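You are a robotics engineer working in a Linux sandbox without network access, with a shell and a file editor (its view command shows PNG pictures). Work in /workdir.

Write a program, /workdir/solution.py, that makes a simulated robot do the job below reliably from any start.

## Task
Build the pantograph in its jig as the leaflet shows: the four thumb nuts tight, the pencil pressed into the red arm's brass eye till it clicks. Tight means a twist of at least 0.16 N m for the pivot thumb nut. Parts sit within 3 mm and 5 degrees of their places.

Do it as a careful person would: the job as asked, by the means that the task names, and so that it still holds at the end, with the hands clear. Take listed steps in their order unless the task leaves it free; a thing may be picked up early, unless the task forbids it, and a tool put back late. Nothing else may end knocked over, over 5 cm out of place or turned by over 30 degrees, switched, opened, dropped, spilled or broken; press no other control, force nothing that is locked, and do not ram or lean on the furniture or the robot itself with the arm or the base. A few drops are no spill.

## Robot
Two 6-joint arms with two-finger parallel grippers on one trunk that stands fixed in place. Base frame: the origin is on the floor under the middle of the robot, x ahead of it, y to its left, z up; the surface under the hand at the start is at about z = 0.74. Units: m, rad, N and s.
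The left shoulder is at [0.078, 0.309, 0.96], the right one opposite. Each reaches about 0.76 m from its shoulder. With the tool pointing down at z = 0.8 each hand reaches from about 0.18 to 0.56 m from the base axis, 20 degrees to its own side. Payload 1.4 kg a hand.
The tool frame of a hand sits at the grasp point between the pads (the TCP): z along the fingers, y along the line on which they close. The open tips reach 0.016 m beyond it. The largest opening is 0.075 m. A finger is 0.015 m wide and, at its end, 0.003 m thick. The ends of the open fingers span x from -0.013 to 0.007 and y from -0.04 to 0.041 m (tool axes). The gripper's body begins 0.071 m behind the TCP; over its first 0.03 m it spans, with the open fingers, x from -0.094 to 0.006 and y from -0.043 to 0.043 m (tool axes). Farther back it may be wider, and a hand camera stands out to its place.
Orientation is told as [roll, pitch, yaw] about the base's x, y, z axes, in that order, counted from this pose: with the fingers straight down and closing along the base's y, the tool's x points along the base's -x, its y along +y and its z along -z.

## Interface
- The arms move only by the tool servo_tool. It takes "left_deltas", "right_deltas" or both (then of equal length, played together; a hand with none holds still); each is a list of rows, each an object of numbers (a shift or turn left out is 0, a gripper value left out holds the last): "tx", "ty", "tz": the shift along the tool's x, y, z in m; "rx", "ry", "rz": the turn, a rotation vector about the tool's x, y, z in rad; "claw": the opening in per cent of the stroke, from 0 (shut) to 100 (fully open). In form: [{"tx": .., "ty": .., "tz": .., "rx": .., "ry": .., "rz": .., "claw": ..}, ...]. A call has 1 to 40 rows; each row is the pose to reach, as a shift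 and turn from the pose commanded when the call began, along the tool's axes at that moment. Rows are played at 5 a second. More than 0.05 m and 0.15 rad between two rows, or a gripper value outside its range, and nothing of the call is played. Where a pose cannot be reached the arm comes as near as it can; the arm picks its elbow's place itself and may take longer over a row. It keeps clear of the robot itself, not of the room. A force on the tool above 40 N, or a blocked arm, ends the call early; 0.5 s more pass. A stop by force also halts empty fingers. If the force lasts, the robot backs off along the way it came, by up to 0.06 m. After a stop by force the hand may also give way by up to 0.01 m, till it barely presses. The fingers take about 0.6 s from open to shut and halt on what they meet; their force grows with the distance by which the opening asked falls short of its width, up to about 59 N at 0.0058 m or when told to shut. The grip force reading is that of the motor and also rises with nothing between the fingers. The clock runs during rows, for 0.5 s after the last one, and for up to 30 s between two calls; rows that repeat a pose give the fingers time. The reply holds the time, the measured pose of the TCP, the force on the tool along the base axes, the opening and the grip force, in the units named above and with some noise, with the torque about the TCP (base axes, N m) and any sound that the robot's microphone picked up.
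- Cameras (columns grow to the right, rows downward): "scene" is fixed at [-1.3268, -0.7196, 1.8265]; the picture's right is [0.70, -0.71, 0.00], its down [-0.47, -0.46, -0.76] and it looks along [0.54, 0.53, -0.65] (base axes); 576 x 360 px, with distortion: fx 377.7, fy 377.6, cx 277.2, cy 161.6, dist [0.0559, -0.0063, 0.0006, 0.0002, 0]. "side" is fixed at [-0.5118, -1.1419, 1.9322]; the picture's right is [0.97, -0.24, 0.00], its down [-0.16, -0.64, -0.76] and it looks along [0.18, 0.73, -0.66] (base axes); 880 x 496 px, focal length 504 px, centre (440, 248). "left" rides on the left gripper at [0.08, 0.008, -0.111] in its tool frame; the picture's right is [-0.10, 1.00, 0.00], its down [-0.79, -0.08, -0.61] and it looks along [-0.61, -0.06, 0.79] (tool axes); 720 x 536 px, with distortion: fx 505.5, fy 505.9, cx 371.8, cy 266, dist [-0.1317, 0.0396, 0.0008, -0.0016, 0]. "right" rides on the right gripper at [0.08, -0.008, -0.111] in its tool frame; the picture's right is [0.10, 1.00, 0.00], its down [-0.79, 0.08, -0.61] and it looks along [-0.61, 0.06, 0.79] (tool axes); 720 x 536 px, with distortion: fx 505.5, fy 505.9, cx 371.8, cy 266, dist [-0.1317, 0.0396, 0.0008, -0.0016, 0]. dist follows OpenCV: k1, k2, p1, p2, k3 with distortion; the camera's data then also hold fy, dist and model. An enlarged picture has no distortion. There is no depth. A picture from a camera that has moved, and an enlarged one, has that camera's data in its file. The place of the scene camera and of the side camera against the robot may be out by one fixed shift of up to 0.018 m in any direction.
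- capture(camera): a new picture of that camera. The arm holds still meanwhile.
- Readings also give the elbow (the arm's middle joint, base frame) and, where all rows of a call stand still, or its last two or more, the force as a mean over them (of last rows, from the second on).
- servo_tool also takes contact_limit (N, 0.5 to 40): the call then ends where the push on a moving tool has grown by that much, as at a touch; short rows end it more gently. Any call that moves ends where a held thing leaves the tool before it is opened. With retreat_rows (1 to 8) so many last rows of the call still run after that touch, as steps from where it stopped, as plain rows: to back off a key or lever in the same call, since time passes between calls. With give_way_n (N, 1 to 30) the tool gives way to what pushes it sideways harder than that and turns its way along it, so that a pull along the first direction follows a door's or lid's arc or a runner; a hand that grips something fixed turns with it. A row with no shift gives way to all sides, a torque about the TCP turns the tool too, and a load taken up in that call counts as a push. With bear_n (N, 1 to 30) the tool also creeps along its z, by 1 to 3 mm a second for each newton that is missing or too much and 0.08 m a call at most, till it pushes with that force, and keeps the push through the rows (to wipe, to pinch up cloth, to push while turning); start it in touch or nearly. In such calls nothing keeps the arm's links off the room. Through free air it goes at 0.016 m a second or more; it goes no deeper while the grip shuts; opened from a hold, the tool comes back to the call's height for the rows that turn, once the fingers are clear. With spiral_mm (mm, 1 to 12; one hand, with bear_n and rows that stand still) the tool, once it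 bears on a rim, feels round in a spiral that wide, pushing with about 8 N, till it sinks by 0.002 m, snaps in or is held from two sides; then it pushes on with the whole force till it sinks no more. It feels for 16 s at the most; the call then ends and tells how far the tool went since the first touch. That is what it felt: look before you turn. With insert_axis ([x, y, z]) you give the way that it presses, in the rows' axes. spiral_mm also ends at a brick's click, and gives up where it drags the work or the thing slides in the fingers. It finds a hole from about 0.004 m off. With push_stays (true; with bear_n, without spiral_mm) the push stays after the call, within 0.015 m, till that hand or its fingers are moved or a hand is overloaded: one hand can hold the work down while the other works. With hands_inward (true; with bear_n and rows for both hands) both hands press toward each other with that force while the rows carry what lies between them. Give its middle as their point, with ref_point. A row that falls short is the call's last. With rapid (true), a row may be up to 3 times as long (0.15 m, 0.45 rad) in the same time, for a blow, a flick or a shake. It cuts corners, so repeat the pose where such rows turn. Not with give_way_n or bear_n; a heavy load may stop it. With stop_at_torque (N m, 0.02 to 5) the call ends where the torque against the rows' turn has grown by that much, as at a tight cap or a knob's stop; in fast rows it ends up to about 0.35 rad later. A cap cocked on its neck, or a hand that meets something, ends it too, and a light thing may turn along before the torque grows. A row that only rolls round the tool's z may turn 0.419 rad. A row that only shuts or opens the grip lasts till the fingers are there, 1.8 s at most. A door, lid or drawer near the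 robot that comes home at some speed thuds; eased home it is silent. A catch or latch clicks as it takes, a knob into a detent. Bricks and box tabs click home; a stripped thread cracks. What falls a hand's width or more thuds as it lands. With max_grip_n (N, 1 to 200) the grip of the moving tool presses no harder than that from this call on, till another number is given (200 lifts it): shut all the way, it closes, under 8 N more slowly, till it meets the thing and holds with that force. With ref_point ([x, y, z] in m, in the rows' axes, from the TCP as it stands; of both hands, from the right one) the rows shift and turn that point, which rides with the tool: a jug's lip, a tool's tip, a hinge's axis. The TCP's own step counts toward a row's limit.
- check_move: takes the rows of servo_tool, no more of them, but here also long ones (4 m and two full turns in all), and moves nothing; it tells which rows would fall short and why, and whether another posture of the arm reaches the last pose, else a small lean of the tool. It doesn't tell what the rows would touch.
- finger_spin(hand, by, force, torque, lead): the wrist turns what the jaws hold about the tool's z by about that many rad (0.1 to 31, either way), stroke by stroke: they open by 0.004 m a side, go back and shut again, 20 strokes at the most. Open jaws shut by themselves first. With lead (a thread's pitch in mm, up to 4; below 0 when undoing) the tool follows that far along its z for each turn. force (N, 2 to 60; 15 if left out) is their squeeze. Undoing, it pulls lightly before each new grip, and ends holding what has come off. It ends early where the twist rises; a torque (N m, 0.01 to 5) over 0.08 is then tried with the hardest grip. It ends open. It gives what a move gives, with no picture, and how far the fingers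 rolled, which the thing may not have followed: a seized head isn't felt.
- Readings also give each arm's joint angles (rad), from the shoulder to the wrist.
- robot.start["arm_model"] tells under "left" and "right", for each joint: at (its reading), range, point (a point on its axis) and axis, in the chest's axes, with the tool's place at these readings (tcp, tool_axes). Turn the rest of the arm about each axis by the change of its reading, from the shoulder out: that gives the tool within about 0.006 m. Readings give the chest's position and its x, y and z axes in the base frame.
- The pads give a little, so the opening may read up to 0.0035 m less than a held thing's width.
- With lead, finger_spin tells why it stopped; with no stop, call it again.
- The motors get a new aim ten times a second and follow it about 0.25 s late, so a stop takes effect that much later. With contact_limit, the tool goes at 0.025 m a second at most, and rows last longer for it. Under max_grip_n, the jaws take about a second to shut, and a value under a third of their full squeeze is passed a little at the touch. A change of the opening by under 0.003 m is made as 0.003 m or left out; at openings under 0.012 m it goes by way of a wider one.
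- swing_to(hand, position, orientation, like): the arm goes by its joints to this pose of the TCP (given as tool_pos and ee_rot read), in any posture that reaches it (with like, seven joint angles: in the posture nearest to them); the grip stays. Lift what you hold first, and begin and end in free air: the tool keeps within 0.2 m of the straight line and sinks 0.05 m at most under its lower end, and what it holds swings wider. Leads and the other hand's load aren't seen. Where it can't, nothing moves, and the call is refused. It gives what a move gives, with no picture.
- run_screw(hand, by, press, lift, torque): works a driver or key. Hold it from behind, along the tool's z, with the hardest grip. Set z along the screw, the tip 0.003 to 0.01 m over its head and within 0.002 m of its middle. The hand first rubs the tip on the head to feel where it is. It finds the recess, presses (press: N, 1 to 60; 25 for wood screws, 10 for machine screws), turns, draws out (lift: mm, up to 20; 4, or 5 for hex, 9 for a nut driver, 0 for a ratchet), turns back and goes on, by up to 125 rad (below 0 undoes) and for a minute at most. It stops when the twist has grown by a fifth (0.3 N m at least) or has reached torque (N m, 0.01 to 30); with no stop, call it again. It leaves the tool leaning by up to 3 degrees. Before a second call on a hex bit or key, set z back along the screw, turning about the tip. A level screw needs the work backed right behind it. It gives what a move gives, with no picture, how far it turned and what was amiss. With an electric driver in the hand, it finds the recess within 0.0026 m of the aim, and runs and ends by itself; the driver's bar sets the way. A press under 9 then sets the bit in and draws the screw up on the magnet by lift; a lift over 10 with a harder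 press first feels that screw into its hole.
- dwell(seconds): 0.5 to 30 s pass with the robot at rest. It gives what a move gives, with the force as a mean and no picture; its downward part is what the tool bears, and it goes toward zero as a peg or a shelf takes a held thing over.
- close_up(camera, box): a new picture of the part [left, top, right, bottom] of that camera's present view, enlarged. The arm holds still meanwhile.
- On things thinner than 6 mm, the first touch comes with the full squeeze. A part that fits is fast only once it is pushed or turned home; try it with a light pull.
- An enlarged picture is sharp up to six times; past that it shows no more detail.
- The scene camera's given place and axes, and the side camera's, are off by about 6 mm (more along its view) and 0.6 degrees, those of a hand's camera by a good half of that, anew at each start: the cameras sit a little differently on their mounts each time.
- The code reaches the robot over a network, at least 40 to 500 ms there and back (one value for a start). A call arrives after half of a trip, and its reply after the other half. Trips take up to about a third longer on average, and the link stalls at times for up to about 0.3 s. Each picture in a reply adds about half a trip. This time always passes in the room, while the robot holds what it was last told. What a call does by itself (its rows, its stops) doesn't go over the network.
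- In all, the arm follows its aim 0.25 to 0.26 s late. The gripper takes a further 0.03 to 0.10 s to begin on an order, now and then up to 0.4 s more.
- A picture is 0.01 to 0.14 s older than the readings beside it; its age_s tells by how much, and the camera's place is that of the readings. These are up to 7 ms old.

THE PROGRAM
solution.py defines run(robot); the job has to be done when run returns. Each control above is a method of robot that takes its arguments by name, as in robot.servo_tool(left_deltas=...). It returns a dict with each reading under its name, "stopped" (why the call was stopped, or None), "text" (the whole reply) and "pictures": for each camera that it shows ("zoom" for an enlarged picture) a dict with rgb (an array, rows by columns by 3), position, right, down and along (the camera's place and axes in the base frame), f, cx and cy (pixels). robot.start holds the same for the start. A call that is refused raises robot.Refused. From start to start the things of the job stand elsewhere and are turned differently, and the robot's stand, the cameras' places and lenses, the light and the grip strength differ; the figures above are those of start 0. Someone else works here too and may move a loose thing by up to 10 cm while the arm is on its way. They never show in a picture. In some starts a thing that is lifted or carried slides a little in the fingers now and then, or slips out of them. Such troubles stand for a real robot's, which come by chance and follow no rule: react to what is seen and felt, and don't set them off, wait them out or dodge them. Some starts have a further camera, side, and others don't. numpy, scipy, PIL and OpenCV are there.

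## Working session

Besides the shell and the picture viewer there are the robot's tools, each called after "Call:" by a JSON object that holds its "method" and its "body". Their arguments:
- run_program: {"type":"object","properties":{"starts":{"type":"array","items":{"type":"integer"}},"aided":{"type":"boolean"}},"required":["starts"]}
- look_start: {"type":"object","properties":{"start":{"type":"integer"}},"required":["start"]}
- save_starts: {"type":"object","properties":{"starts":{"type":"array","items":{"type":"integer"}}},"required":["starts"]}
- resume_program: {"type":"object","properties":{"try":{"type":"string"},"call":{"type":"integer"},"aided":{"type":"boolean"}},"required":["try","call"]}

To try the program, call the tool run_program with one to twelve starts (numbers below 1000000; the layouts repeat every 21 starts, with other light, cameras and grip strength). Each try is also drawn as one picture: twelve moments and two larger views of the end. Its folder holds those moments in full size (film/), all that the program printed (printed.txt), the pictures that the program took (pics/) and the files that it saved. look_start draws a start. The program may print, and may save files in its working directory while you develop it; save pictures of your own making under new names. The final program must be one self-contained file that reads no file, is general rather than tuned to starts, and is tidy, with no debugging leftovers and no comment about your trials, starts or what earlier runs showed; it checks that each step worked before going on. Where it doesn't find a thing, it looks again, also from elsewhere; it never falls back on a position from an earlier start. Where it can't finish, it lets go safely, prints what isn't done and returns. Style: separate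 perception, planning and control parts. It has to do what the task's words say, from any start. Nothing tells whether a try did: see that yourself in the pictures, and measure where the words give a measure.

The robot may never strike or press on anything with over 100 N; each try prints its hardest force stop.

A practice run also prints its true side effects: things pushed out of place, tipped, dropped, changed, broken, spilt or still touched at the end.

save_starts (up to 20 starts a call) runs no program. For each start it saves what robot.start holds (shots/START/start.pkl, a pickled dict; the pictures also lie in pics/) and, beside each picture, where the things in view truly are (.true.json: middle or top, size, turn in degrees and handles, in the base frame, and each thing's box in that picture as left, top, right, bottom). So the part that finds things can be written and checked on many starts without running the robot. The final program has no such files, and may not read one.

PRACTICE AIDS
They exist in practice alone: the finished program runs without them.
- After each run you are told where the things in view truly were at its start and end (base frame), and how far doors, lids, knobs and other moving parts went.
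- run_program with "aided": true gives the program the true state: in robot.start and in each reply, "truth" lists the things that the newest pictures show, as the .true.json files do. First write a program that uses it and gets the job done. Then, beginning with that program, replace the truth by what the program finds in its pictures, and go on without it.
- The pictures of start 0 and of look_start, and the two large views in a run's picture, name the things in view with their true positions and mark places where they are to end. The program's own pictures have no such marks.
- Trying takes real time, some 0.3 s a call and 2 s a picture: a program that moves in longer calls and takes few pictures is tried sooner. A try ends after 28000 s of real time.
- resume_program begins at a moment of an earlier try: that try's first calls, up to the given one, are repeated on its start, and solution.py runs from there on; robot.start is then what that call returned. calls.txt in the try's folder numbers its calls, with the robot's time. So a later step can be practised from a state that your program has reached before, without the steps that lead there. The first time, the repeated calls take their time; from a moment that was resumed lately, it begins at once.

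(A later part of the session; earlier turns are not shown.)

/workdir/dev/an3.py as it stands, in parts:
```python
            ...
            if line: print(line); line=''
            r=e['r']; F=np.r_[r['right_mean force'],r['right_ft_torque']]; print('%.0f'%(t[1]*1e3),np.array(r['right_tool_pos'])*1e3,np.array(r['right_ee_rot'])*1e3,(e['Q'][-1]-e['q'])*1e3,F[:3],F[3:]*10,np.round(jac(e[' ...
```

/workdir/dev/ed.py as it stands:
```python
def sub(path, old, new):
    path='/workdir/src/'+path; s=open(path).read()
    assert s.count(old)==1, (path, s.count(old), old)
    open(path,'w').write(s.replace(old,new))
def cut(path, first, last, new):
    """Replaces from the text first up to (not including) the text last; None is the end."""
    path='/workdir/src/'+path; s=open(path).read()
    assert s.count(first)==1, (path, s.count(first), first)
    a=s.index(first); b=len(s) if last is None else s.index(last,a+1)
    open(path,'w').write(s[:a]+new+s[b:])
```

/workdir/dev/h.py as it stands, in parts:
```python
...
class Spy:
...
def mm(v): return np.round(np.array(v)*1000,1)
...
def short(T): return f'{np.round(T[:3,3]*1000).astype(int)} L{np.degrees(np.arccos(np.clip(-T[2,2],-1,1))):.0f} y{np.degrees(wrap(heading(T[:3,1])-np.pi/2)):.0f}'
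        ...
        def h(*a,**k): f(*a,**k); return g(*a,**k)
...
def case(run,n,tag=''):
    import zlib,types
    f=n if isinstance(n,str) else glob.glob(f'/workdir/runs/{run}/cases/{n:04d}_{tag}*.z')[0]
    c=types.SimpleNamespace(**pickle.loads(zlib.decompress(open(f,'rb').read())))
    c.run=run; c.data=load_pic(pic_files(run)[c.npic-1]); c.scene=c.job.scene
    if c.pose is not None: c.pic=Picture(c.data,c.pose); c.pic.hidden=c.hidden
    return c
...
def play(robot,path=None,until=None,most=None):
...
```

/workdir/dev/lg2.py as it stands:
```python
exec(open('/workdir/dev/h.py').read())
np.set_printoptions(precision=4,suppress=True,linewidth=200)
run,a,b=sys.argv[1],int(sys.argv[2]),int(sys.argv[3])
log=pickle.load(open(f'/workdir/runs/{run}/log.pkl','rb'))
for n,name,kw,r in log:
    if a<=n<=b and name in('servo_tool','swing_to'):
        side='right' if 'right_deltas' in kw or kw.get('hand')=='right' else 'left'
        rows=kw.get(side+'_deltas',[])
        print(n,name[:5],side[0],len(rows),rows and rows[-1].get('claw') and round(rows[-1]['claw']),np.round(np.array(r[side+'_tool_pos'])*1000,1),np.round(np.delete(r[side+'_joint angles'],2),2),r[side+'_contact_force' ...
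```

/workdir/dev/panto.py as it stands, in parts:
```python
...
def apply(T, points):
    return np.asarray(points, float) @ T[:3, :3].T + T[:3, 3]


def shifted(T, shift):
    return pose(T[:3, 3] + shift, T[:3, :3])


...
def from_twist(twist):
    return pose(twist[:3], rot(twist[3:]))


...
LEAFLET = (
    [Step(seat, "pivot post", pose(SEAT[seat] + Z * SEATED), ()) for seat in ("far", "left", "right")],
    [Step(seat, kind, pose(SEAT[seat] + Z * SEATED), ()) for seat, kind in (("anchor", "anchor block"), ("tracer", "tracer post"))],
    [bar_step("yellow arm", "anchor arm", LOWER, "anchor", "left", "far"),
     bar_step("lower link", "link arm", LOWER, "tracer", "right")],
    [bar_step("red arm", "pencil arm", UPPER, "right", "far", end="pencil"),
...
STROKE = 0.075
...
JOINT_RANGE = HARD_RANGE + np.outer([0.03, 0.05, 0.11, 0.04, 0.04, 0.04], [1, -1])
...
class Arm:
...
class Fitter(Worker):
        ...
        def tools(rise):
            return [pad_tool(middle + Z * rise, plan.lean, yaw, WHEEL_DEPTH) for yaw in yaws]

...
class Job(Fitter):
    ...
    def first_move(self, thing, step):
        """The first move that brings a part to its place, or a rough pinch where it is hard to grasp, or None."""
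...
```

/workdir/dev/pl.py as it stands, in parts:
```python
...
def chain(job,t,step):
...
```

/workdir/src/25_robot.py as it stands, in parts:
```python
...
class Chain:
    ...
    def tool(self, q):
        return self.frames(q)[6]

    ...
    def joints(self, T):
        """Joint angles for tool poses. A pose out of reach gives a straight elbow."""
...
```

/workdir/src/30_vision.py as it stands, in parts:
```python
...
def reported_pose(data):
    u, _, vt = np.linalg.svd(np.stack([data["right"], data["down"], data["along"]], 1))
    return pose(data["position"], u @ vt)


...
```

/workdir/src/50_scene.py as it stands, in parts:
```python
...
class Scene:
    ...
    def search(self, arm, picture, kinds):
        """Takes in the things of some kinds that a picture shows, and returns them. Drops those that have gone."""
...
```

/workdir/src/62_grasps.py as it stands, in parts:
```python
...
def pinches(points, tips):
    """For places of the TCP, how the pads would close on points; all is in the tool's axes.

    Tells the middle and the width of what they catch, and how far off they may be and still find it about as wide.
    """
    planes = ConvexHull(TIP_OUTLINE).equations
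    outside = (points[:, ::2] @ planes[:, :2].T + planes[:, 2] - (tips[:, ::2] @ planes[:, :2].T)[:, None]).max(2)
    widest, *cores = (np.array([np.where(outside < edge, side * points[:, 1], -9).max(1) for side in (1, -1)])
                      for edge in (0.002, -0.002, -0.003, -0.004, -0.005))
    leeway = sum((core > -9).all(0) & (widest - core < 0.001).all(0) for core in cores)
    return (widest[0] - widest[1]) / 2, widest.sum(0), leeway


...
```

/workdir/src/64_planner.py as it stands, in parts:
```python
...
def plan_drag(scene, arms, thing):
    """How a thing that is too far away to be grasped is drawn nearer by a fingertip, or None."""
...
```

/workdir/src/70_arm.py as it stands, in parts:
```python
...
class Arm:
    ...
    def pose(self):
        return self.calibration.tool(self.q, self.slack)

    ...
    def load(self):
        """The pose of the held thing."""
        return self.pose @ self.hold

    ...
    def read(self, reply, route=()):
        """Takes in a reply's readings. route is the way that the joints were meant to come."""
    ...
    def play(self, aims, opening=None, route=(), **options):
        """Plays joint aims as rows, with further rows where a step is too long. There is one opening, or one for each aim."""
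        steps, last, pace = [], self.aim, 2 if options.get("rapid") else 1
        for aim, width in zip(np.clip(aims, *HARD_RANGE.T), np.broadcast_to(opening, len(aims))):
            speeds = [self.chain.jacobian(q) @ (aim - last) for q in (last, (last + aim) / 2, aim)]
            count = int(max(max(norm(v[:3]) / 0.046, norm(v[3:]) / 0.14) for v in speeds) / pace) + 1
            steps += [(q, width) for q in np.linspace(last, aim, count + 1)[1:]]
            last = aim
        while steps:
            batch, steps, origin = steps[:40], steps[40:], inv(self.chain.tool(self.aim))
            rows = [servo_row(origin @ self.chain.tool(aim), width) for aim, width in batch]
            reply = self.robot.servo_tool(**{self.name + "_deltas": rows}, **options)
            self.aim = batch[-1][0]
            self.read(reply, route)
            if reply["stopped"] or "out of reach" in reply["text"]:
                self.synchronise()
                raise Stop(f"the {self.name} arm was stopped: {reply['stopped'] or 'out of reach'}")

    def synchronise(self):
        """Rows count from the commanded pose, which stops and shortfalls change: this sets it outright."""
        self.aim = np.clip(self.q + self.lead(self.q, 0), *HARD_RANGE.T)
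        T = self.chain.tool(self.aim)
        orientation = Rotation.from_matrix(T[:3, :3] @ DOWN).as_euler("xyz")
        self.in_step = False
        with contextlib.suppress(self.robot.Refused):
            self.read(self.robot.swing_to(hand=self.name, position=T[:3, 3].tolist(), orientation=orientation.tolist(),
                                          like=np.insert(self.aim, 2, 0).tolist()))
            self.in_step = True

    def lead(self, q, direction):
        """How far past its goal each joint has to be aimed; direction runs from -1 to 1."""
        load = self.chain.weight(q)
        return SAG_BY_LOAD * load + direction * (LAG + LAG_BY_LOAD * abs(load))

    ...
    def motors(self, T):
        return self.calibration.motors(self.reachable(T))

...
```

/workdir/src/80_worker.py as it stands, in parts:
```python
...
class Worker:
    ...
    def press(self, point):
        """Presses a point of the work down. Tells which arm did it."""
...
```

```bash
cd /workdir && grep -n -E "rough|drag" runs/05[01]_start*/printed.txt | grep -v start88 | cut -c1-170; grep -n -E "rough|drag" runs/051_start88/printed.txt | head -4 | cut -c1-170; cat > dev/dg.py <<'EOF'
exec(open('/workdir/dev/h.py').read())
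import time,re
np.set_printoptions(precision=2,suppress=True)
steps={s.name:s for g in LEAFLET for s in g}
def show(run,n,step):
    c=case(run,n,'measure'); job=c.job; t=c.thing; t.pose=c.T
    for a in job.arms: a.troubles=[]
    t0=time.time(); m=job.first_move(t,steps[step]); t1=time.time()
    print(run,n,t.kind,mm(t.middle),'move',m and (m.arm.name,round(m.cost,1),round(m.strain,1),m.grasp.rough,m.grasp.width,short(t.pose@m.grasp.tool),m.arm.calibration.motors(t.pose@m.grasp.tool)),f'{t1-t0:.1f}s')
    d=plan_drag(job.scene,job.arms,t)
    print('   drag',d and (d.press.arm.name,round(d.press.cost,1),mm(apply(d.tools[0],d.press.tip)-t.middle),short(d.tools[0]),short(d.tools[-1]),d.press.arm.calibration.motors(d.tools[0])),f'{time.time()-t1:.1f}s')
if __name__=='__main__':
  for run in sorted(glob.glob('/workdir/runs/05[01]_start*')):
    step=None; flag=0; k=0
    for l in open(run+'/printed.txt'):
        m=re.search(r'STEP (.*)',l)
        if m: step=m.group(1)
        if re.search(r' rough | drag ',l): flag=1
        m=re.match(r'\[(\d+) \S+\s+measure',l)
        if m and flag:
            flag=0; k+=1
            if k<=3: show(os.path.basename(run),int(m.group(1)),step)
EOF
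time python dev/dg.py
```

```text
runs/050_start70/printed.txt:45:[138 260s]  pick tracer post 0.8 right RELAY 11.5 0.024 rough [ 713 -340  760] L44 y14 -> False lying
runs/050_start71/printed.txt:24:[92 187s]  pick pivot post 0.75 left RELAY 12.2 0.008 rough [741 110 798] L62 y-16 -> False 
runs/050_start71/printed.txt:165:[783 1673s]  pick thumb nut 0.79 right RELAY 13.0 0.028 rough [ 749 -298  759] L56 y26 -> False 
runs/050_start73/printed.txt:63:[220 383s]  pick tracer post 0.73 left RELAY 12.9 0.024 rough [673  43 764] L50 y-40 -> False lying
runs/050_start73/printed.txt:71:[236 438s]  pick tracer post 0.72 left RELAY 12.9 0.032 rough [676  37 763] L50 y-14 -> False lying
runs/050_start73/printed.txt:79:[252 490s]  pick tracer post 0.77 left RELAY 14.1 0.032 rough [675  37 762] L47 y2 -> False lying
runs/050_start73/printed.txt:87:[268 547s]  pick tracer post 0.74 left RELAY 14.0 0.028 rough [674  44 762] L47 y-56 -> False lying
runs/050_start77/printed.txt:137:    return fit_edges([(picture, shape.edges)], guess, covariance, narrowing(0.004 * scale, 3 * shape.roughness * scale), hold)
runs/050_start81/printed.txt:52:[213 425s]  pick tracer post 0.76 right RELAY 11.5 0.028 rough [ 602 -160  762] L35 y66 -> False lying
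runs/050_start81/printed.txt:203:[922 1749s]  pick thumb nut 0.56 right RELAY 12.5 0.028 rough [493 -58 779] L35 y82 -> False 
runs/050_start81/printed.txt:210:[951 1852s]  pick thumb nut 0.41 left RELAY 13.8 0.028 rough [494 -36 790] L20 y-55 -> False 
runs/050_start81/printed.txt:218:[966 1959s]  pick thumb nut 0.26 left RELAY 14.6 0.028 rough [494 -33 792] L20 y-37 -> False 
runs/050_start81/printed.txt:224:[976 2032s]  pick thumb nut 0.55 left RELAY 15.2 0.028 rough [490 -43 783] L20 y-56 -> False 
runs/051_start82/printed.txt:23:[112 224s]  pick pivot post 0.58 right RELAY 11.2 0.02 rough [ 495 -290  757] L20 y34 -> False lying
runs/051_start82/printed.txt:30:[127 302s]  pick pivot post 0.6 right RELAY 11.5 0.02 rough [ 491 -293  761] L35 y52 -> False lying
runs/051_start86/printed.txt:32:[148 288s]  drag pivot post 0.66 right [ 740 -116  799] L74 y114 -> [ 668 -150  799] L74 y113 
runs/051_start86/printed.txt:40:[166 324s]  drag pivot post 0.74 right [ 737 -107  799] L76 y-83 -> [ 665 -141  799] L76 y-84 
runs/051_start86/printed.txt:48:[182 357s]  drag pivot post 0.69 right [ 740 -117  799] L76 y114 -> [ 668 -151  799] L76 y113 
runs/051_start86/printed.txt:56:[200 394s]  drag pivot post 0.72 right [ 738 -107  799] L76 y-83 -> [ 657 -146  799] L76 y-84 
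runs/051_start86/printed.txt:64:[215 427s]  drag pivot post 0.7 right [ 740 -117  799] L76 y114 -> [ 668 -151  799] L76 y113 
runs/051_start86/printed.txt:72:[233 463s]  drag pivot post 0.7 right [ 733 -116  799] L78 y97 -> [ 651 -154  799] L78 y95 
runs/051_start90/printed.txt:23:[90 161s]  drag pivot post 0.71 right [728 -19 766] L56 y-76 -> [ 710 -156  766] L56 y-86 lying
runs/051_start90/printed.txt:27:[100 199s]  drag pivot post 0.5 right [723 -48 767] L54 y-78 -> [ 725 -206  767] L54 y-91 lying
runs/051_start90/printed.txt:31:[111 246s]  pick pivot post 0.75 right RELAY 12.8 0.032 rough [ 729 -190  763] L53 y9 -> False lying
runs/051_start90/printed.txt:38:[132 302s]  pick pivot post 0.71 right RELAY 13.3 0.024 rough [ 713 -184  761] L47 y-24 -> False lying
runs/051_start91/printed.txt:46:[146 267s]  pick tracer post 0.76 right RELAY 11.5 0.024 rough [ 704 -348  762] L44 y22 -> False lying
runs/051_start92/printed.txt:26:[94 182s]  pick pivot post 0.68 left RELAY 12.2 0.008 rough [741 105 798] L62 y-16 -> False 
runs/051_start92/printed.txt:162:[726 1514s]  pick thumb nut 0.8 right RELAY 13.0 0.028 rough [ 746 -302  759] L56 y26 -> False 
runs/051_start93/printed.txt:157:[719 1379s]  pick thumb nut 0.79 right RELAY 13.6 0.028 rough [ 532 -274  762] L20 y54 -> False 
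runs/051_start93/printed.txt:163:[729 1431s]  pick thumb nut 0.79 right RELAY 17.3 0.028 rough [ 531 -285  762] L20 y53 -> False 
31:[113 187s]  drag anchor block 0.73 right [ 804 -273  792] L68 y-97 -> [ 744 -275  792] L68 y-97 
44:[157 266s]  pick tracer post 0.71 right RELAY 13.0 0.032 rough [ 741 -240  759] L56 y14 -> False lying
161:[818 1457s]  pick thumb nut 0.77 right RELAY 13.0 0.028 rough [ 719 -454  756] L53 y13 -> False 
170:[831 1490s]  drag thumb nut 0.65 right [ 799 -366  761] L64 y94 -> [ 799 -357  761] L64 y94 
050_start70 141 tracer post [ 729.2 -335.5  748.7] move ('right', np.float64(11.5), np.float64(2.5), True, np.float64(0.024), '[ 716 -339  763] L44 y14', array([-0.13,  1.16,  1.05,  0.2 ,  1.36, -0.15])) 11.7s
   drag ('right', np.float64(-1.7), array([ 4.1, -0.1,  8.8]), '[ 752 -340  795] L45 y87', '[ 689 -379  789] L30 y83', array([-0.  ,  1.17,  1.04,  0.15,  1.66, -1.41])) 1.6s
050_start71 95 pivot post [749.5 107.4 758.9] move ('left', np.float64(12.6), np.float64(3.6), True, np.float64(0.008), '[743 111 799] L62 y-24', array([ 0.25,  1.38,  0.66,  0.02,  1.4 , -0.07])) 3.9s
   drag ('left', np.float64(-0.9), array([ 4.7, -1. , 35. ]), '[758 103 836] L66 y86', '[735 109 834] L58 y83', array([ 0.27,  1.29,  0.92, -0.22,  1.73,  1.66])) 3.4s
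050_start71 787 thumb nut [ 762.  -291.4  749.3] move ('right', np.float64(13.0), np.float64(4.0), True, np.float64(0.028), '[ 753 -296  759] L56 y26', array([-0.1 ,  1.38,  0.75,  0.07,  1.13, -0.33])) 8.6s
   drag ('right', np.float64(-1.2), array([ 5.4, -0.1,  4.7]), '[ 778 -294  795] L57 y96', '[ 755 -289  793] L48 y96', array([ 0.04,  1.27,  1.  , -0.16,  1.53, -1.6 ])) 6.0s
050_start73 223 tracer post [682.9  34.6 748.8] move ('left', np.float64(13.4), np.float64(4.4), True, np.float64(0.032), '[676  37 764] L50 y-14', array([0.41, 1.34, 0.76, 0.17, 1.65, 0.12])) 11.8s
   drag ('left', np.float64(-1.2), array([ 4.6, -2.3,  8.9]), '[695  24 798] L57 y61', '[687 183 795] L43 y76', array([ 0.29,  1.3 ,  0.93, -0.09,  1.35,  1.47])) 1.0s
050_start73 239 tracer post [683.4  34.6 748.8] move ('left', np.float64(13.5), np.float64(4.5), True, np.float64(0.032), '[678  36 764] L50 y-14', array([0.41, 1.36, 0.71, 0.19, 1.65, 0.12])) 11.3s
   drag ('left', np.float64(-1.2), array([ 5.9, -2.8,  9. ]), '[697  24 798] L57 y61', '[688 183 795] L43 y76', array([ 0.29,  1.31,  0.91, -0.07,  1.35,  1.47])) 1.0s
050_start73 255 tracer post [683.2  34.2 748.8] move ('left', np.float64(13.5), np.float64(4.5), True, np.float64(0.032), '[678  35 764] L50 y-14', array([0.41, 1.35, 0.72, 0.19, 1.65, 0.12])) 10.8s
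   drag ('left', np.float64(-1.2), array([ 4.4, -2.3,  8.9]), '[695  24 798] L57 y61', '[687 183 795] L43 y76', array([ 0.29,  1.3 ,  0.93, -0.09,  1.35,  1.47])) 1.0s
050_start81 216 tracer post [ 603.2 -158.3  748.5] move ('right', np.float64(11.5), np.float64(2.5), True, np.float64(0.028), '[ 601 -163  762] L35 y66', array([ 0.14,  1.02,  1.21,  0.46,  1.08, -0.82])) 16.3s
   drag ('right', np.float64(-2.1), array([4.1, 1.4, 8.8]), '[ 634 -161  789] L30 y87', '[ 609 -154  785] L22 y90', array([ 0.35,  1.01,  1.21,  0.36,  1.79, -1.13])) 0.7s
050_start81 928 thumb nut [494.8 -41.6 769.2] move ('left', np.float64(14.7), np.float64(5.7), True, np.float64(0.028), '[495 -41 781] L20 y-64', array([ 0.65,  1.27,  0.6 ,  0.96,  1.38, -0.44])) 31.5s
   drag ('left', np.float64(-1.5), array([ 4.3, -3.3,  4.7]), '[521 -61 806] L30 y-134', '[507 -77 804] L27 y-136', array([ 0.72,  0.96,  1.24,  0.42,  1.51, -1.59])) 1.6s
050_start81 954 thumb nut [489.6 -29.4 776.5] move ('left', np.float64(16.1), np.float64(7.1), True, np.float64(0.028), '[491 -31 791] L20 y-46', array([ 0.65,  1.15,  0.79,  0.85,  1.48, -0.14])) 31.0s
   drag None 0.7s
051_start82 115 pivot post [ 485.3 -300.2  748.9] move ('right', np.float64(11.3), np.float64(2.3), True, np.float64(0.02), '[ 490 -293  762] L20 y52', array([ 0.04,  0.77,  1.65,  0.51,  1.32, -0.83])) 18.0s
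   drag ('right', np.float64(-2.1), array([0.7, 2.1, 9.5]), '[ 511 -309  790] L30 y73', '[ 510 -319  789] L27 y72', array([ 0.2 ,  0.64,  1.92,  0.12,  1.82, -1.13])) 1.0s
051_start82 130 pivot post [ 485.7 -300.2  748.8] move ('right', np.float64(11.4), np.float64(2.4), True, np.float64(0.024), '[ 490 -295  761] L20 y52', array([ 0.03,  0.77,  1.66,  0.5 ,  1.32, -0.84])) 17.9s
   drag ('right', np.float64(-2.1), array([1.3, 3.3, 9.7]), '[ 512 -308  790] L30 y73', '[ 512 -298  789] L27 y75', array([ 0.2 ,  0.65,  1.91,  0.13,  1.82, -1.13])) 1.0s
051_start86 151 pivot post [ 744.4 -110.2  758.9] move None 1.2s
   drag ('right', np.float64(0.1), array([ 5. ,  1.8, 35. ]), '[ 743 -114  835] L84 y111', '[ 684 -124  834] L57 y107', array([ 0.32,  1.56,  0.68, -0.47,  1.42, -1.53])) 3.7s
051_start86 169 pivot post [ 744.1 -110.   758.9] move None 1.2s
   drag ('right', np.float64(0.0), array([ 4.7,  1.4, 35. ]), '[ 745 -114  835] L81 y117', '[ 684 -124  834] L56 y109', array([ 0.29,  1.53,  0.68, -0.38,  1.29, -1.56])) 3.7s
051_start86 185 pivot post [ 744.6 -110.2  758.9] move None 1.2s
   drag ('right', np.float64(0.0), array([ 4.8,  1.3, 35. ]), '[ 746 -115  835] L81 y117', '[ 685 -124  834] L56 y109', array([ 0.29,  1.53,  0.68, -0.38,  1.29, -1.56])) 3.8s
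051_start88 116 anchor block [ 810.3 -276.9  754.8] move None 3.0s
   drag ('right', np.float64(-0.3), array([ 4.5, -0.3, 31. ]), '[ 814 -274  828] L75 y-100', '[ 767 -275  826] L57 y-94', array([ 0.04,  1.47,  0.74, -0.38,  1.78,  1.59])) 2.4s
051_start88 160 tracer post [ 750.1 -238.   748.9] move ('right', np.float64(13.0), np.float64(4.0), True, np.float64(0.032), '[ 742 -240  760] L56 y14', array([ 0.08,  1.33,  0.84, -0.01,  1.44, -0.13])) 6.0s
   drag ('right', np.float64(-1.2), array([5.4, 0.2, 8.9]), '[ 766 -235  798] L57 y-91', '[ 693 -285  792] L37 y-93', array([ 0.06,  1.29,  0.93, -0.09,  1.64,  1.57])) 0.8s
051_start88 822 thumb nut [ 735.3 -450.   749.3] move ('right', np.float64(13.4), np.float64(4.4), True, np.float64(0.028), '[ 728 -452  759] L56 y13', array([-0.29,  1.41,  0.67,  0.15,  1.15, -0.35])) 7.3s
   drag ('right', np.float64(-1.2), array([ 5.3, -1.2,  4.7]), '[ 752 -450  795] L57 y-103', '[ 719 -464  793] L48 y-104', array([-0.27,  1.3 ,  0.93, -0.1 ,  1.53,  1.5 ])) 6.5s
051_start90 93 pivot post [740.7 -19.  748.7] move None 1.8s
   drag ('right', np.float64(3.2), array([1.3, 0.7, 8.9]), '[746 -14 799] L66 y-79', '[ 740 -151  796] L49 y-85', array([ 0.38,  1.51,  0.6 , -0.06,  1.82,  1.58])) 0.6s
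051_start90 103 pivot post [729.1 -50.4 748.8] move None 3.7s
   drag ('right', np.float64(-0.6), array([4.4, 1.6, 8.9]), '[741 -44 799] L60 y-81', '[ 751 -205  796] L50 y-91', array([0.34, 1.41, 0.74, 0.02, 1.81, 1.6 ])) 0.6s
051_start90 114 pivot post [ 733.3 -189.1  748.7] move ('right', np.float64(12.8), np.float64(3.8), True, np.float64(0.032), '[ 729 -190  763] L53 y9', array([ 0.17,  1.3 ,  0.88,  0.09,  1.65, -0.06])) 7.6s
   drag ('right', np.float64(-1.4), array([4.4, 0.8, 8.9]), '[ 752 -184  797] L51 y-86', '[ 709 -191  794] L41 y-85', array([0.11, 1.26, 0.92, 0.12, 1.69, 1.55])) 0.6s
051_start91 150 tracer post [ 719.9 -341.6  748.8] move ('right', np.float64(11.5), np.float64(2.5), True, np.float64(0.024), '[ 704 -348  762] L44 y22', array([-0.16,  1.17,  1.02,  0.25,  1.24, -0.29])) 11.0s
   drag ('right', np.float64(-1.7), array([ 4.4, -0.5,  8.8]), '[ 743 -347  795] L45 y86', '[ 691 -385  790] L31 y83', array([-0.  ,  1.15,  1.07,  0.14,  1.65, -1.41])) 1.7s
051_start92 97 pivot post [750.2 102.5 758.9] move ('left', np.float64(12.8), np.float64(3.8), True, np.float64(0.008), '[742 104 798] L62 y-7', array([0.32, 1.37, 0.68, 0.01, 1.73, 0.11])) 3.7s
   drag ('left', np.float64(-0.9), array([ 4.8, -1.1, 35. ]), '[759  98 836] L66 y86', '[736 122 834] L56 y84', array([ 0.27,  1.3 ,  0.91, -0.21,  1.73,  1.66])) 3.3s
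051_start92 729 thumb nut [ 758.  -296.3  749.3] move ('right', np.float64(13.1), np.float64(4.1), True, np.float64(0.028), '[ 750 -300  759] L56 y26', array([-0.1 ,  1.38,  0.74,  0.08,  1.13, -0.33])) 8.0s
   drag ('right', np.float64(-1.2), array([ 5.4, -0.1,  4.7]), '[ 774 -299  795] L57 y96', '[ 751 -291  793] L48 y96', array([ 0.04,  1.27,  1.01, -0.17,  1.53, -1.61])) 5.6s
051_start93 722 thumb nut [ 527.8 -280.3  749.2] move ('right', np.float64(15.6), np.float64(6.6), True, np.float64(0.028), '[ 527 -279  759] L20 y76', array([ 0.06,  0.81,  1.59,  0.48,  1.31, -1.18])) 17.1s
   drag None 0.5s
051_start93 732 thumb nut [ 526.  -292.2  749.2] move None 16.6s
   drag None 0.4s
real	5m16.783s
user	5m17.632s
sys	0m4.079s
```

```bash
cd /workdir && cat > /tmp/e2.py <<'EOF'
import sys; sys.path.insert(0,'/workdir/dev')
from ed import *
sub('62_grasps.py','''    leeway = sum((core > -9).all(0) & (widest - core < 0.001).all(0) for core in cores)
''','''    narrower = (widest - cores).max(1)
    leeway = ((np.min(cores, 1) > -9) * np.select([narrower < 0.001, narrower < 0.003], [1, 0.1])).sum(0)
''')
EOF
python /tmp/e2.py && python dev/build.py && cat > /tmp/t.py <<'EOF'
__name__='x'
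exec(open('/workdir/dev/dg.py').read())
show('051_start93',732,'left nut'); show('051_start88',822,'left nut')
EOF
python /tmp/t.py; grep -n "STEP" runs/051_start88/printed.txt | sed -n 9,16p; cat > solution.py <<'EOF'
exec(open('/workdir/dev/h.py').read())
def run(robot): play(robot, '/workdir/runs/051_start86/ck_143.pkl', until='right', most=5)
EOF
```

```text
051_start93 732 thumb nut [ 526.  -292.2  749.2] move ('right', np.float64(42.3), np.float64(33.3), True, np.float64(0.028), '[ 531 -285  762] L20 y53', array([ 0.03,  0.87,  1.45,  0.55,  1.31, -0.79])) 20.6s
   drag None 0.4s
051_start88 822 thumb nut [ 735.3 -450.   749.3] move ('right', np.float64(13.4), np.float64(4.4), True, np.float64(0.028), '[ 728 -452  759] L56 y13', array([-0.29,  1.41,  0.67,  0.15,  1.15, -0.35])) 8.9s
   drag ('right', np.float64(-1.2), array([ 5.3, -1.2,  4.7]), '[ 752 -450  795] L57 y-103', '[ 719 -464  793] L48 y-104', array([-0.27,  1.3 ,  0.93, -0.1 ,  1.53,  1.5 ])) 6.2s
98:[335 544s] STEP upper link
107:[361 581s] STEP far nut
122:[557 940s] STEP left nut
135:[682 1188s] STEP right nut
159:[815 1445s] STEP tracer nut
167:[828 1479s] STEP tracer nut
192:[886 1594s] STEP tracer nut
210:[929 1673s] STEP tracer nut
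```

Call:
{"method": "resume_program", "body": {"try": "051_start86", "call": 143}}

```text
start 86: the program ran to its end; ended at 411 s after 60 calls; force stops 0; side effects: none; picture: runs/053_start86/film.png
truly, at the start (base frame, m): pivot post middle [0.759, -0.074, 0.767], turned -139.0 degrees; tracer post middle [0.423, -0.196, 0.749], turned 96.0 degrees; pivot post middle [0.65, -0.066, 0.767], turned -115.0 degrees; pivot post middle [0.592, -0.122, 0.767], turned 155.0 degrees; anchor block middle [0.4, -0.285, 0.763], turned -13.0 degrees; anchor arm middle [0.466, 0.417, 0.759], turned 156.0 degrees; link arm middle [0.482, 0.453, 0.759], turned 156.0 degrees; pencil arm middle [0.498, 0.49, 0.759], turned 156.0 degrees; link arm middle [0.514, 0.527, 0.759], turned 156.0 degrees; pivot thumb nut middle [0.335, 0.046, 0.747], turned -175.0 degrees; pivot thumb nut middle [0.676, -0.265, 0.747], turned -5.0 degrees; pivot thumb nut middle [0.351, -0.163, 0.747], turned 162.0 degrees; pivot thumb nut middle [0.341, -0.045, 0.747], turned -148.0 degrees; pantograph pencil middle [0.494, -0.315, 0.783], turned -65.0 degrees; pencil stand middle [0.494, -0.315, 0.762], turned -65.0 degrees
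truly, at the end (base frame, m): pivot post middle [0.759, -0.074, 0.767], turned -141.0 degrees; tracer post middle [0.423, -0.196, 0.749], turned 96.0 degrees; pivot post middle [0.5, 0.22, 0.771], turned -90.0 degrees; pivot post middle [0.607, 0.13, 0.771], turned 180.0 degrees; anchor block middle [0.4, -0.285, 0.763], turned -13.0 degrees; anchor arm middle [0.466, 0.417, 0.759], turned 156.0 degrees; link arm middle [0.482, 0.453, 0.759], turned 156.0 degrees; pencil arm middle [0.498, 0.49, 0.759], turned 156.0 degrees; link arm middle [0.514, 0.527, 0.759], turned 156.0 degrees; pivot thumb nut middle [0.335, 0.046, 0.747], turned -175.0 degrees; pivot thumb nut middle [0.676, -0.265, 0.747], turned -5.0 degrees; pivot thumb nut middle [0.351, -0.163, 0.747], turned 162.0 degrees; pivot thumb nut middle [0.341, -0.045, 0.747], turned -148.0 degrees; pantograph pencil middle [0.494, -0.315, 0.783], turned -65.0 degrees; arm rest middle [0.49, 0.472, 0.748], turned -114.0 degrees; pencil stand middle [0.494, -0.315, 0.762], turned -65.0 degrees
                                                                                                                                                                                                                                                                                                                                                                                                                                                                                                                                                                                                                                                                                                                                                                                                                                                                                                                                                                                                                                                                                                                                                                                                                                                                                                                                                                                  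                                                                                                                                                                                                                                                                                                                                                                                                                                                                                                                                                                                                                                                                                                                                                                                                                                                                                                                                                              RESULT 411s {'left': 1, 'right': 5} undone ['right', 'anchor', 'tracer', 'yellow arm', 'lower link', 'red arm', 'upper link', 'far nut', 'left nut', 'right nut', 'tracer nut', 'pencil', 'far joint', 'left joint', 'right joint', 'tracer joint']
```

```bash
cd /workdir && cut -c1-220 runs/053_start86/printed.txt | sed 's/  */ /g' | head -50; python dev/lg2.py 053_start86 148 160 | cut -c1-200
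```

```text
[ck 143 call 143 t=0]
[143 0s] STEP right
[148 287s] drag pivot post 0.69 right [ 742 -115 835] L84 y111 -> [ 689 -144 834] L57 y105 
[150 299s] nofix
[151 299s] measure pivot post 0.78 58 [ 4.3 -4.9 -1.8] [ 748.3 -115.4 738. ] yaw 41 tilt 0.7
right: the right arm was stopped: stopped in row 5 (right hand): the arm was blocked; the commanded pose is now the measured one
[153 302s] REGROUP [('right', None, 0.075)]
[ck 153 call 153 t=302]
[153 302s] STEP right
[162 314s] occupant None
[165 320s] drag pivot post 0.72 right [ 741 -105 835] L84 y-92 -> [ 688 -135 833] L58 y-79 
[167 331s] nofix
[167 331s] measure pivot post 0.72 45 [ 2.6 0.9 -0.9] [ 747.1 -109.1 739. ] yaw 34 tilt 1.1
[175 345s] inspect: not seen pivot post [ 675.1 -143.2 758. ] False
[175 345s] drag pivot post 0.68 right [ 743 -105 835] L81 y-92 -> [ 689 -135 833] L57 y-80 
[177 358s] nofix
[177 358s] measure pivot post 0.71 56 [ 4.4 1.9 -1.6] [ 748.8 -108.3 738.3] yaw 35 tilt 1.1
right: the right arm was stopped: stopped in row 5 (right hand): the arm was blocked; the commanded pose is now the measured one
[179 361s] REGROUP [('right', None, 0.075)]
right: the right arm was stopped: stopped in row 8 (right hand): the arm was blocked; the commanded pose is now the measured one
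[181 364s] REGROUP [('right', None, 0.075)]
[ck 181 call 181 t=364]
[181 364s] STEP right
[190 376s] occupant None
[193 383s] drag pivot post 0.68 right [ 743 -116 835] L84 y111 -> [ 690 -145 834] L57 y105 
[195 395s] nofix
[196 395s] measure pivot post 0.73 73 [ 5.8 -2. -3.6] [ 749.6 -112.6 736.3] yaw 38 tilt 0.1
right: the right arm was stopped: stopped in row 4 (right hand): the arm was blocked; the commanded pose is now the measured one
[198 398s] REGROUP [('right', None, 0.075)]
right: the right arm was stopped: stopped in row 8 (right hand): the arm was blocked; the commanded pose is now the measured one
 
149 servo r 23 100 [784.8 -82.  842.3] [ 0.32  1.48  0.73 -0.45  1.41 -1.53] [-2.3, 0.1, 1.7] 0.075 
152 servo r 5 None [792.1 -85.1 824.7] [ 0.31  1.59  0.56 -0.4   1.41 -1.53] [4.2, 1.6, -1.1] 0.075 stopped in row 5 (right hand): the arm was blocked; the commanded pose is now the measured
153 swing r 0 [] [792.4 -84.7 821.5] [ 0.31  1.61  0.53 -0.39  1.41 -1.53] [6.1, 1.3, -1.8] 0.075 
154 servo r 22 100 [471.3   5.4 818.9] [0.64 1.   0.98 0.9  1.61 0.13] [2.2, 0.5, -1.5] 0.075 
157 servo r 10 100 [489.7 -10.2 817.9] [ 0.55  0.95  1.08  0.8   1.3  -0.49] [6.1, 3.4, -0.8] 0.075 
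160 servo r 12 100 [472.7  15.8 824.2] [0.66 1.01 0.93 0.92 1.69 0.34] [-5.6, -4.6, -1.1] 0.075 
```

```bash
cd /workdir && cat > /tmp/t.py <<'EOF'
exec(open('/workdir/dev/h.py').read())
import zlib
np.set_printoptions(precision=3,suppress=True)
log={n:(name,kw,r) for n,name,kw,r in pickle.load(open('/workdir/runs/053_start86/log.pkl','rb'))}
for n in (151,167,177,196):
    c=pickle.loads(zlib.decompress(open(f'/workdir/runs/053_start86/cases/{n:04d}_measure.z','rb').read()))
    arm=c['job'].arms[0]; print('q',arm.q,'aim',arm.aim)
    T0=arm.chain.tool(arm.aim)
    for k in range(n+1,n+6):
        name,kw,r=log[k]
        if name!='servo_tool': 
            if name=='swing_to': print(' swing like',np.array(kw['like']),'->',np.array(r['right_joint angles']),np.array(kw['position']),r['right_tool_pos'])
            break
        for row in kw['right_deltas']:
            T=T0@from_twist(np.array([row[a] for a in ('tx','ty','tz','rx','ry','rz')]))
            print('   ',arm.chain.joints(T),T[:3,3])
        T0=T
        print(' ->',np.delete(r['right_joint angles'],2),r['right_tool_pos'],r['clock'],r['stopped'])
        if r['stopped']: print(r['text'][:600].replace('\n',' | ')) if n==151 else None
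EOF
python /tmp/t.py
```

```text
q [ 0.313  1.476  0.731 -0.453  1.411 -1.533] aim [ 0.308  1.502  0.731 -0.469  1.401 -1.543]
    [ 0.315  1.532  0.682 -0.45   1.416 -1.525] [ 0.784 -0.083  0.822]
    [ 0.31   1.56   0.651 -0.443  1.408 -1.523] [ 0.785 -0.085  0.814]
    [ 0.305  1.59   0.616 -0.426  1.4   -1.521] [ 0.786 -0.088  0.804]
    [ 0.3    1.623  0.576 -0.42   1.392 -1.52 ] [ 0.787 -0.09   0.798]
    [ 0.3    1.623  0.576 -0.42   1.392 -1.52 ] [ 0.787 -0.09   0.798]
 -> [ 0.307  1.593  0.559 -0.403  1.408 -1.531] [0.7921, -0.0851, 0.8247] 301.2 stopped in row 5 (right hand): the arm was blocked; the commanded pose is now the measured one
clock: 301.2 | left_tool_pos: [0.2884, 0.4573, 1.0492] | left_ee_rot: [-0.002, -0.25, 0.602] | left_contact_force: [0.3, -0.5, -0.8] | left_ft_torque: [-0.03, -0.03, -0.01] | left_opening: 0.0181 | left_finger_force: 0.0 | left_joint angles: [-0.604, -0.009, 0.0, 1.543, 1.358, 1.569, -0.002] | left_elbow: [0.075, 0.3099, 1.2239] | right_tool_pos: [0.7921, -0.0851, 0.8247] | right_ee_rot: [-1.396, -0.068, 2.03] | right_contact_force: [4.2, 1.6, -1.1] | right_ft_torque: [0.05, 0.04, 0.0] | right_opening: 0.075 | right_finger_force: 0.0 | right_joint angles: [0.307, 1.593, 0.0, 0.559, -0.403, 1.408, -1.531] | right_elbow: [0.33
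 swing like [ 0.307  1.588  0.     0.555 -0.4    1.408 -1.531] -> [ 0.307  1.609  0.     0.532 -0.387  1.41  -1.531] [ 0.793 -0.085  0.829] [0.7924, -0.0847, 0.8215]
q [ 0.304  1.469  0.722 -0.445  1.802  1.648] aim [ 0.299  1.505  0.727 -0.464  1.811  1.664]
    [ 0.309  1.52   0.682 -0.45   1.789  1.647] [ 0.781 -0.063  0.836]
    [ 0.306  1.543  0.662 -0.456  1.787  1.652] [ 0.782 -0.064  0.831]
    [ 0.304  1.566  0.639 -0.454  1.785  1.656] [ 0.782 -0.066  0.824]
    [ 0.301  1.591  0.613 -0.443  1.783  1.661] [ 0.783 -0.067  0.815]
    [ 0.299  1.618  0.583 -0.421  1.782  1.665] [ 0.782 -0.069  0.805]
    [ 0.299  1.618  0.583 -0.421  1.782  1.665] [ 0.782 -0.069  0.805]
 -> [ 0.305  1.587  0.579 -0.403  1.791  1.653] [0.7854, -0.0647, 0.8251] 333.1 None
    [ 0.305  1.582  0.607 -0.432  1.826  1.653] [ 0.786 -0.071  0.822]
 -> [ 0.307  1.576  0.6   -0.415  1.81   1.651] [0.7854, -0.0671, 0.8254] 333.9 None
    [ 0.306  1.572  0.597 -0.444  1.831  1.651] [ 0.788 -0.07   0.837]
 -> [ 0.307  1.58   0.592 -0.422  1.819  1.653] [0.7864, -0.0676, 0.8281] 334.8 None
    [ 0.307  1.62   0.589 -0.419  1.819  1.653] [ 0.781 -0.069  0.799]
    [ 0.307  1.632  0.589 -0.419  1.819  1.653] [ 0.779 -0.07   0.791]
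    [ 0.307  1.644  0.589 -0.419  1.819  1.653] [ 0.777 -0.071  0.782]
    [ 0.307  1.644  0.589 -0.419  1.819  1.653] [ 0.777 -0.071  0.782]
    [ 0.294  1.63   0.618 -0.457  1.782  1.648] [ 0.778 -0.074  0.787]
    [ 0.294  1.63   0.618 -0.457  1.782  1.648] [ 0.778 -0.074  0.787]
    [ 0.291  1.475  0.766 -0.409  1.782  1.633] [ 0.777 -0.077  0.82 ]
    [ 0.288  1.4    0.863 -0.373  1.783  1.628] [ 0.769 -0.082  0.82 ]
    [ 0.284  1.34   0.932 -0.322  1.787  1.623] [ 0.761 -0.088  0.82 ]
    [ 0.281  1.288  0.981 -0.26   1.792  1.618] [ 0.753 -0.093  0.82 ]
    [ 0.278  1.245  1.013 -0.191  1.798  1.613] [ 0.746 -0.099  0.819]
    [ 0.275  1.21   1.033 -0.115  1.807  1.608] [ 0.738 -0.104  0.819]
    [ 0.272  1.18   1.04  -0.034  1.818  1.603] [ 0.731 -0.111  0.819]
    [0.269 1.157 1.023 0.051 1.823 1.599] [ 0.727 -0.115  0.825]
    [0.269 1.157 1.023 0.051 1.823 1.599] [ 0.727 -0.115  0.825]
 -> [0.276 1.199 1.049 0.031 1.808 1.609] [0.7158, -0.1111, 0.7911] 338.4 None
    [0.282 1.138 1.044 0.074 1.82  1.615] [ 0.719 -0.107  0.825]
    [0.282 1.116 1.03  0.099 1.82  1.615] [ 0.721 -0.107  0.841]
    [0.282 1.095 1.021 0.125 1.82  1.615] [ 0.722 -0.107  0.854]
    [0.282 1.075 1.012 0.153 1.819 1.614] [ 0.721 -0.107  0.866]
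    [0.282 1.075 1.012 0.153 1.819 1.614] [ 0.721 -0.107  0.866]
 -> [0.279 1.112 1.031 0.138 1.81  1.609] [0.7151, -0.1082, 0.8351] 340.0 None
q [ 0.299  1.453  0.716 -0.359  1.794  1.662] aim [ 0.308  1.484  0.716 -0.379  1.807  1.676]
    [ 0.297  1.513  0.662 -0.343  1.786  1.659] [ 0.782 -0.071  0.825]
    [ 0.3    1.546  0.623 -0.33   1.79   1.661] [ 0.782 -0.069  0.817]
    [ 0.303  1.582  0.577 -0.322  1.795  1.664] [ 0.783 -0.068  0.81 ]
    [ 0.306  1.622  0.522 -0.31   1.799  1.666] [ 0.784 -0.066  0.804]
    [ 0.306  1.622  0.522 -0.31   1.799  1.666] [ 0.784 -0.066  0.804]
 -> [ 0.3    1.607  0.492 -0.281  1.794  1.663] [0.7888, -0.068, 0.8214] 359.8 stopped in row 5 (right hand): the arm was blocked; the commanded pose is now the measured one
 swing like [ 0.3    1.603  0.     0.489 -0.278  1.794  1.663] -> [ 0.3    1.641  0.     0.466 -0.25   1.794  1.663] [ 0.79  -0.068  0.826] [0.7858, -0.0697, 0.8019]
q [ 0.319  1.467  0.767 -0.46   1.409 -1.537] aim [ 0.326  1.497  0.74  -0.473  1.426 -1.545]
    [ 0.31   1.541  0.686 -0.431  1.404 -1.526] [ 0.782 -0.086  0.809]
    [ 0.306  1.592  0.614 -0.418  1.405 -1.522] [ 0.786 -0.088  0.802]
    [ 0.304  1.652  0.521 -0.394  1.406 -1.519] [ 0.789 -0.089  0.796]
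    [ 0.304  1.652  0.521 -0.394  1.406 -1.519] [ 0.789 -0.089  0.796]
 -> [ 0.309  1.66   0.503 -0.361  1.408 -1.532] [0.7872, -0.085, 0.7926] 397.4 stopped in row 4 (right hand): the arm was blocked; the commanded pose is now the measured one
 swing like [ 0.309  1.655  0.     0.499 -0.358  1.409 -1.533] -> [ 0.311  1.688  0.     0.473 -0.333  1.408 -1.532] [ 0.788 -0.085  0.797] [0.785, -0.0853, 0.7787]
```

```bash
cd /workdir && cat > solution.py <<'EOF'
exec(open('/workdir/dev/h.py').read())
def run(robot):
    np.set_printoptions(precision=3,suppress=True)
    spy=Spy(robot); arm=Arm(spy,'right')
    def Q(q1,q2,pitch=1.65): return np.array([0.1,q1,q2,pitch-q1-q2,1.57,-1.57])
    def go(goal,mode,n=4):
        route=list(np.linspace(arm.q,goal,n+1)[1:]); d=np.sign(goal-arm.q)*(abs(goal-arm.q)>0.004)
        aims=[q+arm.lead(q,d) for q in route]
        if mode=='repeat': aims+=aims[-1:]
        if mode=='relax': aims+=[goal+arm.lead(goal,0)]
        if mode=='repeat+relax': aims+=[aims[-1],goal+arm.lead(goal,0)]
        if mode=='nolead': aims=[q+arm.lead(q,0) for q in route]; aims+=aims[-1:]
        k=len(spy.log)
        try: arm.play(aims,STROKE); note=''
        except Trouble as e: note='BLOCKED'
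        r=spy.log[k][3]
        print(f'{mode:13}',n,goal[1:4],'err',np.delete(r['right_joint angles'],2)[1:4]-goal[1:4],r['right_contact_force'],note,(r['stopped'] or '')[:18],f"{r['clock']-(spy.log[k-1][3]['clock']):.1f}s")
    arm.run([np.clip(arm.motors(shifted(arm.pose,Z*0.07)),*JOINT_RANGE.T),arm.home])
    arm.run(list(np.linspace(arm.q,Q(0.7,1.0),10))); arm.run(list(np.linspace(arm.q,Q(1.25,0.8),8)))
    for low in (0.56,0.5):
      for mode,n in (('repeat',4),('none',4),('relax',4),('repeat+relax',4),('nolead',4),('repeat',12),('none',12)):
        arm.run(list(np.linspace(arm.q,Q(1.25,0.76),12))); arm.synchronise()
        go(Q(1.25+(0.76-low)/2+0.02,low),mode,n)
    arm.run(list(np.linspace(arm.q,Q(0.7,1.0),14)))
EOF
```

```text
(no output)
```

Call:
{"method": "run_program", "body": {"starts": [86]}}

```text
start 86: the program crashed; ended at 69 s after 33 calls; force stops 0; side effects: none; picture: runs/054_start86/film.png
truly, at the start (base frame, m): pivot post middle [0.759, -0.074, 0.767], turned -139.0 degrees; tracer post middle [0.423, -0.196, 0.749], turned 96.0 degrees; pivot post middle [0.65, -0.066, 0.767], turned -115.0 degrees; pivot post middle [0.592, -0.122, 0.767], turned 155.0 degrees; anchor block middle [0.4, -0.285, 0.763], turned -13.0 degrees; anchor arm middle [0.466, 0.417, 0.759], turned 156.0 degrees; link arm middle [0.482, 0.453, 0.759], turned 156.0 degrees; pencil arm middle [0.498, 0.49, 0.759], turned 156.0 degrees; link arm middle [0.514, 0.527, 0.759], turned 156.0 degrees; pivot thumb nut middle [0.335, 0.046, 0.747], turned -175.0 degrees; pivot thumb nut middle [0.676, -0.265, 0.747], turned -5.0 degrees; pivot thumb nut middle [0.351, -0.163, 0.747], turned 162.0 degrees; pivot thumb nut middle [0.341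, -0.045, 0.747], turned -148.0 degrees; pantograph pencil middle [0.494, -0.315, 0.783], turned -65.0 degrees; pencil stand middle [0.494, -0.315, 0.762], turned -65.0 degrees
truly, at the end (base frame, m): pivot post middle [0.759, -0.074, 0.767], turned -139.0 degrees; tracer post middle [0.423, -0.196, 0.749], turned 96.0 degrees; pivot post middle [0.65, -0.066, 0.767], turned -115.0 degrees; pivot post middle [0.592, -0.122, 0.767], turned 155.0 degrees; anchor block middle [0.4, -0.285, 0.763], turned -13.0 degrees; anchor arm middle [0.466, 0.417, 0.759], turned 156.0 degrees; link arm middle [0.482, 0.453, 0.759], turned 156.0 degrees; pencil arm middle [0.498, 0.49, 0.759], turned 156.0 degrees; link arm middle [0.514, 0.527, 0.759], turned 156.0 degrees; pivot thumb nut middle [0.335, 0.046, 0.747], turned -175.0 degrees; pivot thumb nut middle [0.676, -0.265, 0.747], turned -5.0 degrees; pivot thumb nut middle [0.351, -0.163, 0.747], turned 162.0 degrees; pivot thumb nut middle [0.341, -0.045, 0.747], turned -148.0 degrees; pantograph pencil middle [0.494, -0.315, 0.783], turned -65.0 degrees; post holder middle [0.565, -0.205, 0.749], turned -90.0 degrees; pencil stand middle [0.494, -0.315, 0.762], turned -65.0 degrees
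repeat        4 [ 1.37  0.56 -0.28] err [ 0.021 -0.04   0.034] [3.1, 1.3, -0.4] BLOCKED stopped in row 5 ( 2.1s
none          4 [ 1.37  0.56 -0.28] err [ 0.026 -0.035  0.041] [5.2, 0.8, 0.0] BLOCKED stopped in row 4 ( 1.9s
relax         4 [ 1.37  0.56 -0.28] err [ 0.018 -0.019  0.027] [5.1, 0.3, -0.4]   1.7s
repeat+relax  4 [ 1.37  0.56 -0.28] err [ 0.016 -0.042  0.027] [5.1, 0.0, -1.0]   1.9s
nolead        4 [ 1.37  0.56 -0.28] err [-0.016 -0.028  0.011] [5.5, 1.1, 0.5] BLOCKED stopped in row 5 ( 2.1s
repeat        12 [ 1.37  0.56 -0.28] err [ 0.009 -0.028  0.032] [-0.7, -0.4, 0.4]   3.2s
none          12 [ 1.37  0.56 -0.28] err [ 0.009 -0.026  0.036] [-2.3, 0.9, 0.6]   3.0s
repeat        4 [ 1.4   0.5  -0.25] err [ 0.078 -0.046  0.068] [6.9, 0.2, -2.7] BLOCKED stopped in row 5 ( 2.1s
Traceback (most recent call last):
  File "solution.py", line 22, in run
    arm.run(list(np.linspace(arm.q,Q(1.25,0.76),12))); arm.synchronise()
    ~~~~~~~^^^^^^^^^^^^^^^^^^^^^^^^^^^^^^^^^^^^^^^^^^
  File "/workdir/dev/panto.py", line 1988, in run
    self.play(pause + aims, [None] * len(pause) + [opening] * len(aims), route[:-1], **options)
    ~~~~~~~~~^^^^^^^^^^^^^^^^^^^^^^^^^^^^^^^^^^^^^^^^^^^^^^^^^^^^^^^^^^^^^^^^^^^^^^^^^^^^^^^^^^
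  File "/workdir/dev/panto.py", line 1954, in play
    raise Stop(f"the {self.name} arm was stopped: {reply['stopped'] or 'out of reach'}")
panto.Stop: the right arm was stopped: stopped in row 13 (right hand): the arm was blocked; the commanded pose is now the measured one
```

```bash
cd /workdir && cat runs/054_start86/printed.txt | cut -c1-200
```

```text
repeat        4 [ 1.37  0.56 -0.28] err [ 0.021 -0.04   0.034] [3.1, 1.3, -0.4] BLOCKED stopped in row 5 ( 2.1s
none          4 [ 1.37  0.56 -0.28] err [ 0.026 -0.035  0.041] [5.2, 0.8, 0.0] BLOCKED stopped in row 4 ( 1.9s
relax         4 [ 1.37  0.56 -0.28] err [ 0.018 -0.019  0.027] [5.1, 0.3, -0.4]   1.7s
repeat+relax  4 [ 1.37  0.56 -0.28] err [ 0.016 -0.042  0.027] [5.1, 0.0, -1.0]   1.9s
nolead        4 [ 1.37  0.56 -0.28] err [-0.016 -0.028  0.011] [5.5, 1.1, 0.5] BLOCKED stopped in row 5 ( 2.1s
repeat        12 [ 1.37  0.56 -0.28] err [ 0.009 -0.028  0.032] [-0.7, -0.4, 0.4]   3.2s
none          12 [ 1.37  0.56 -0.28] err [ 0.009 -0.026  0.036] [-2.3, 0.9, 0.6]   3.0s
repeat        4 [ 1.4   0.5  -0.25] err [ 0.078 -0.046  0.068] [6.9, 0.2, -2.7] BLOCKED stopped in row 5 ( 2.1s
Traceback (most recent call last):
  File "solution.py", line 22, in run
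    arm.run(list(np.linspace(arm.q,Q(1.25,0.76),12))); arm.synchronise()
    ~~~~~~~^^^^^^^^^^^^^^^^^^^^^^^^^^^^^^^^^^^^^^^^^^
  File "/workdir/dev/panto.py", line 1988, in run
    self.play(pause + aims, [None] * len(pause) + [opening] * len(aims), route[:-1], **options)
    ~~~~~~~~~^^^^^^^^^^^^^^^^^^^^^^^^^^^^^^^^^^^^^^^^^^^^^^^^^^^^^^^^^^^^^^^^^^^^^^^^^^^^^^^^^^
  File "/workdir/dev/panto.py", line 1954, in play
    raise Stop(f"the {self.name} arm was stopped: {reply['stopped'] or 'out of reach'}")
panto.Stop: the right arm was stopped: stopped in row 13 (right hand): the arm was blocked; the commanded pose is now the measured one
```

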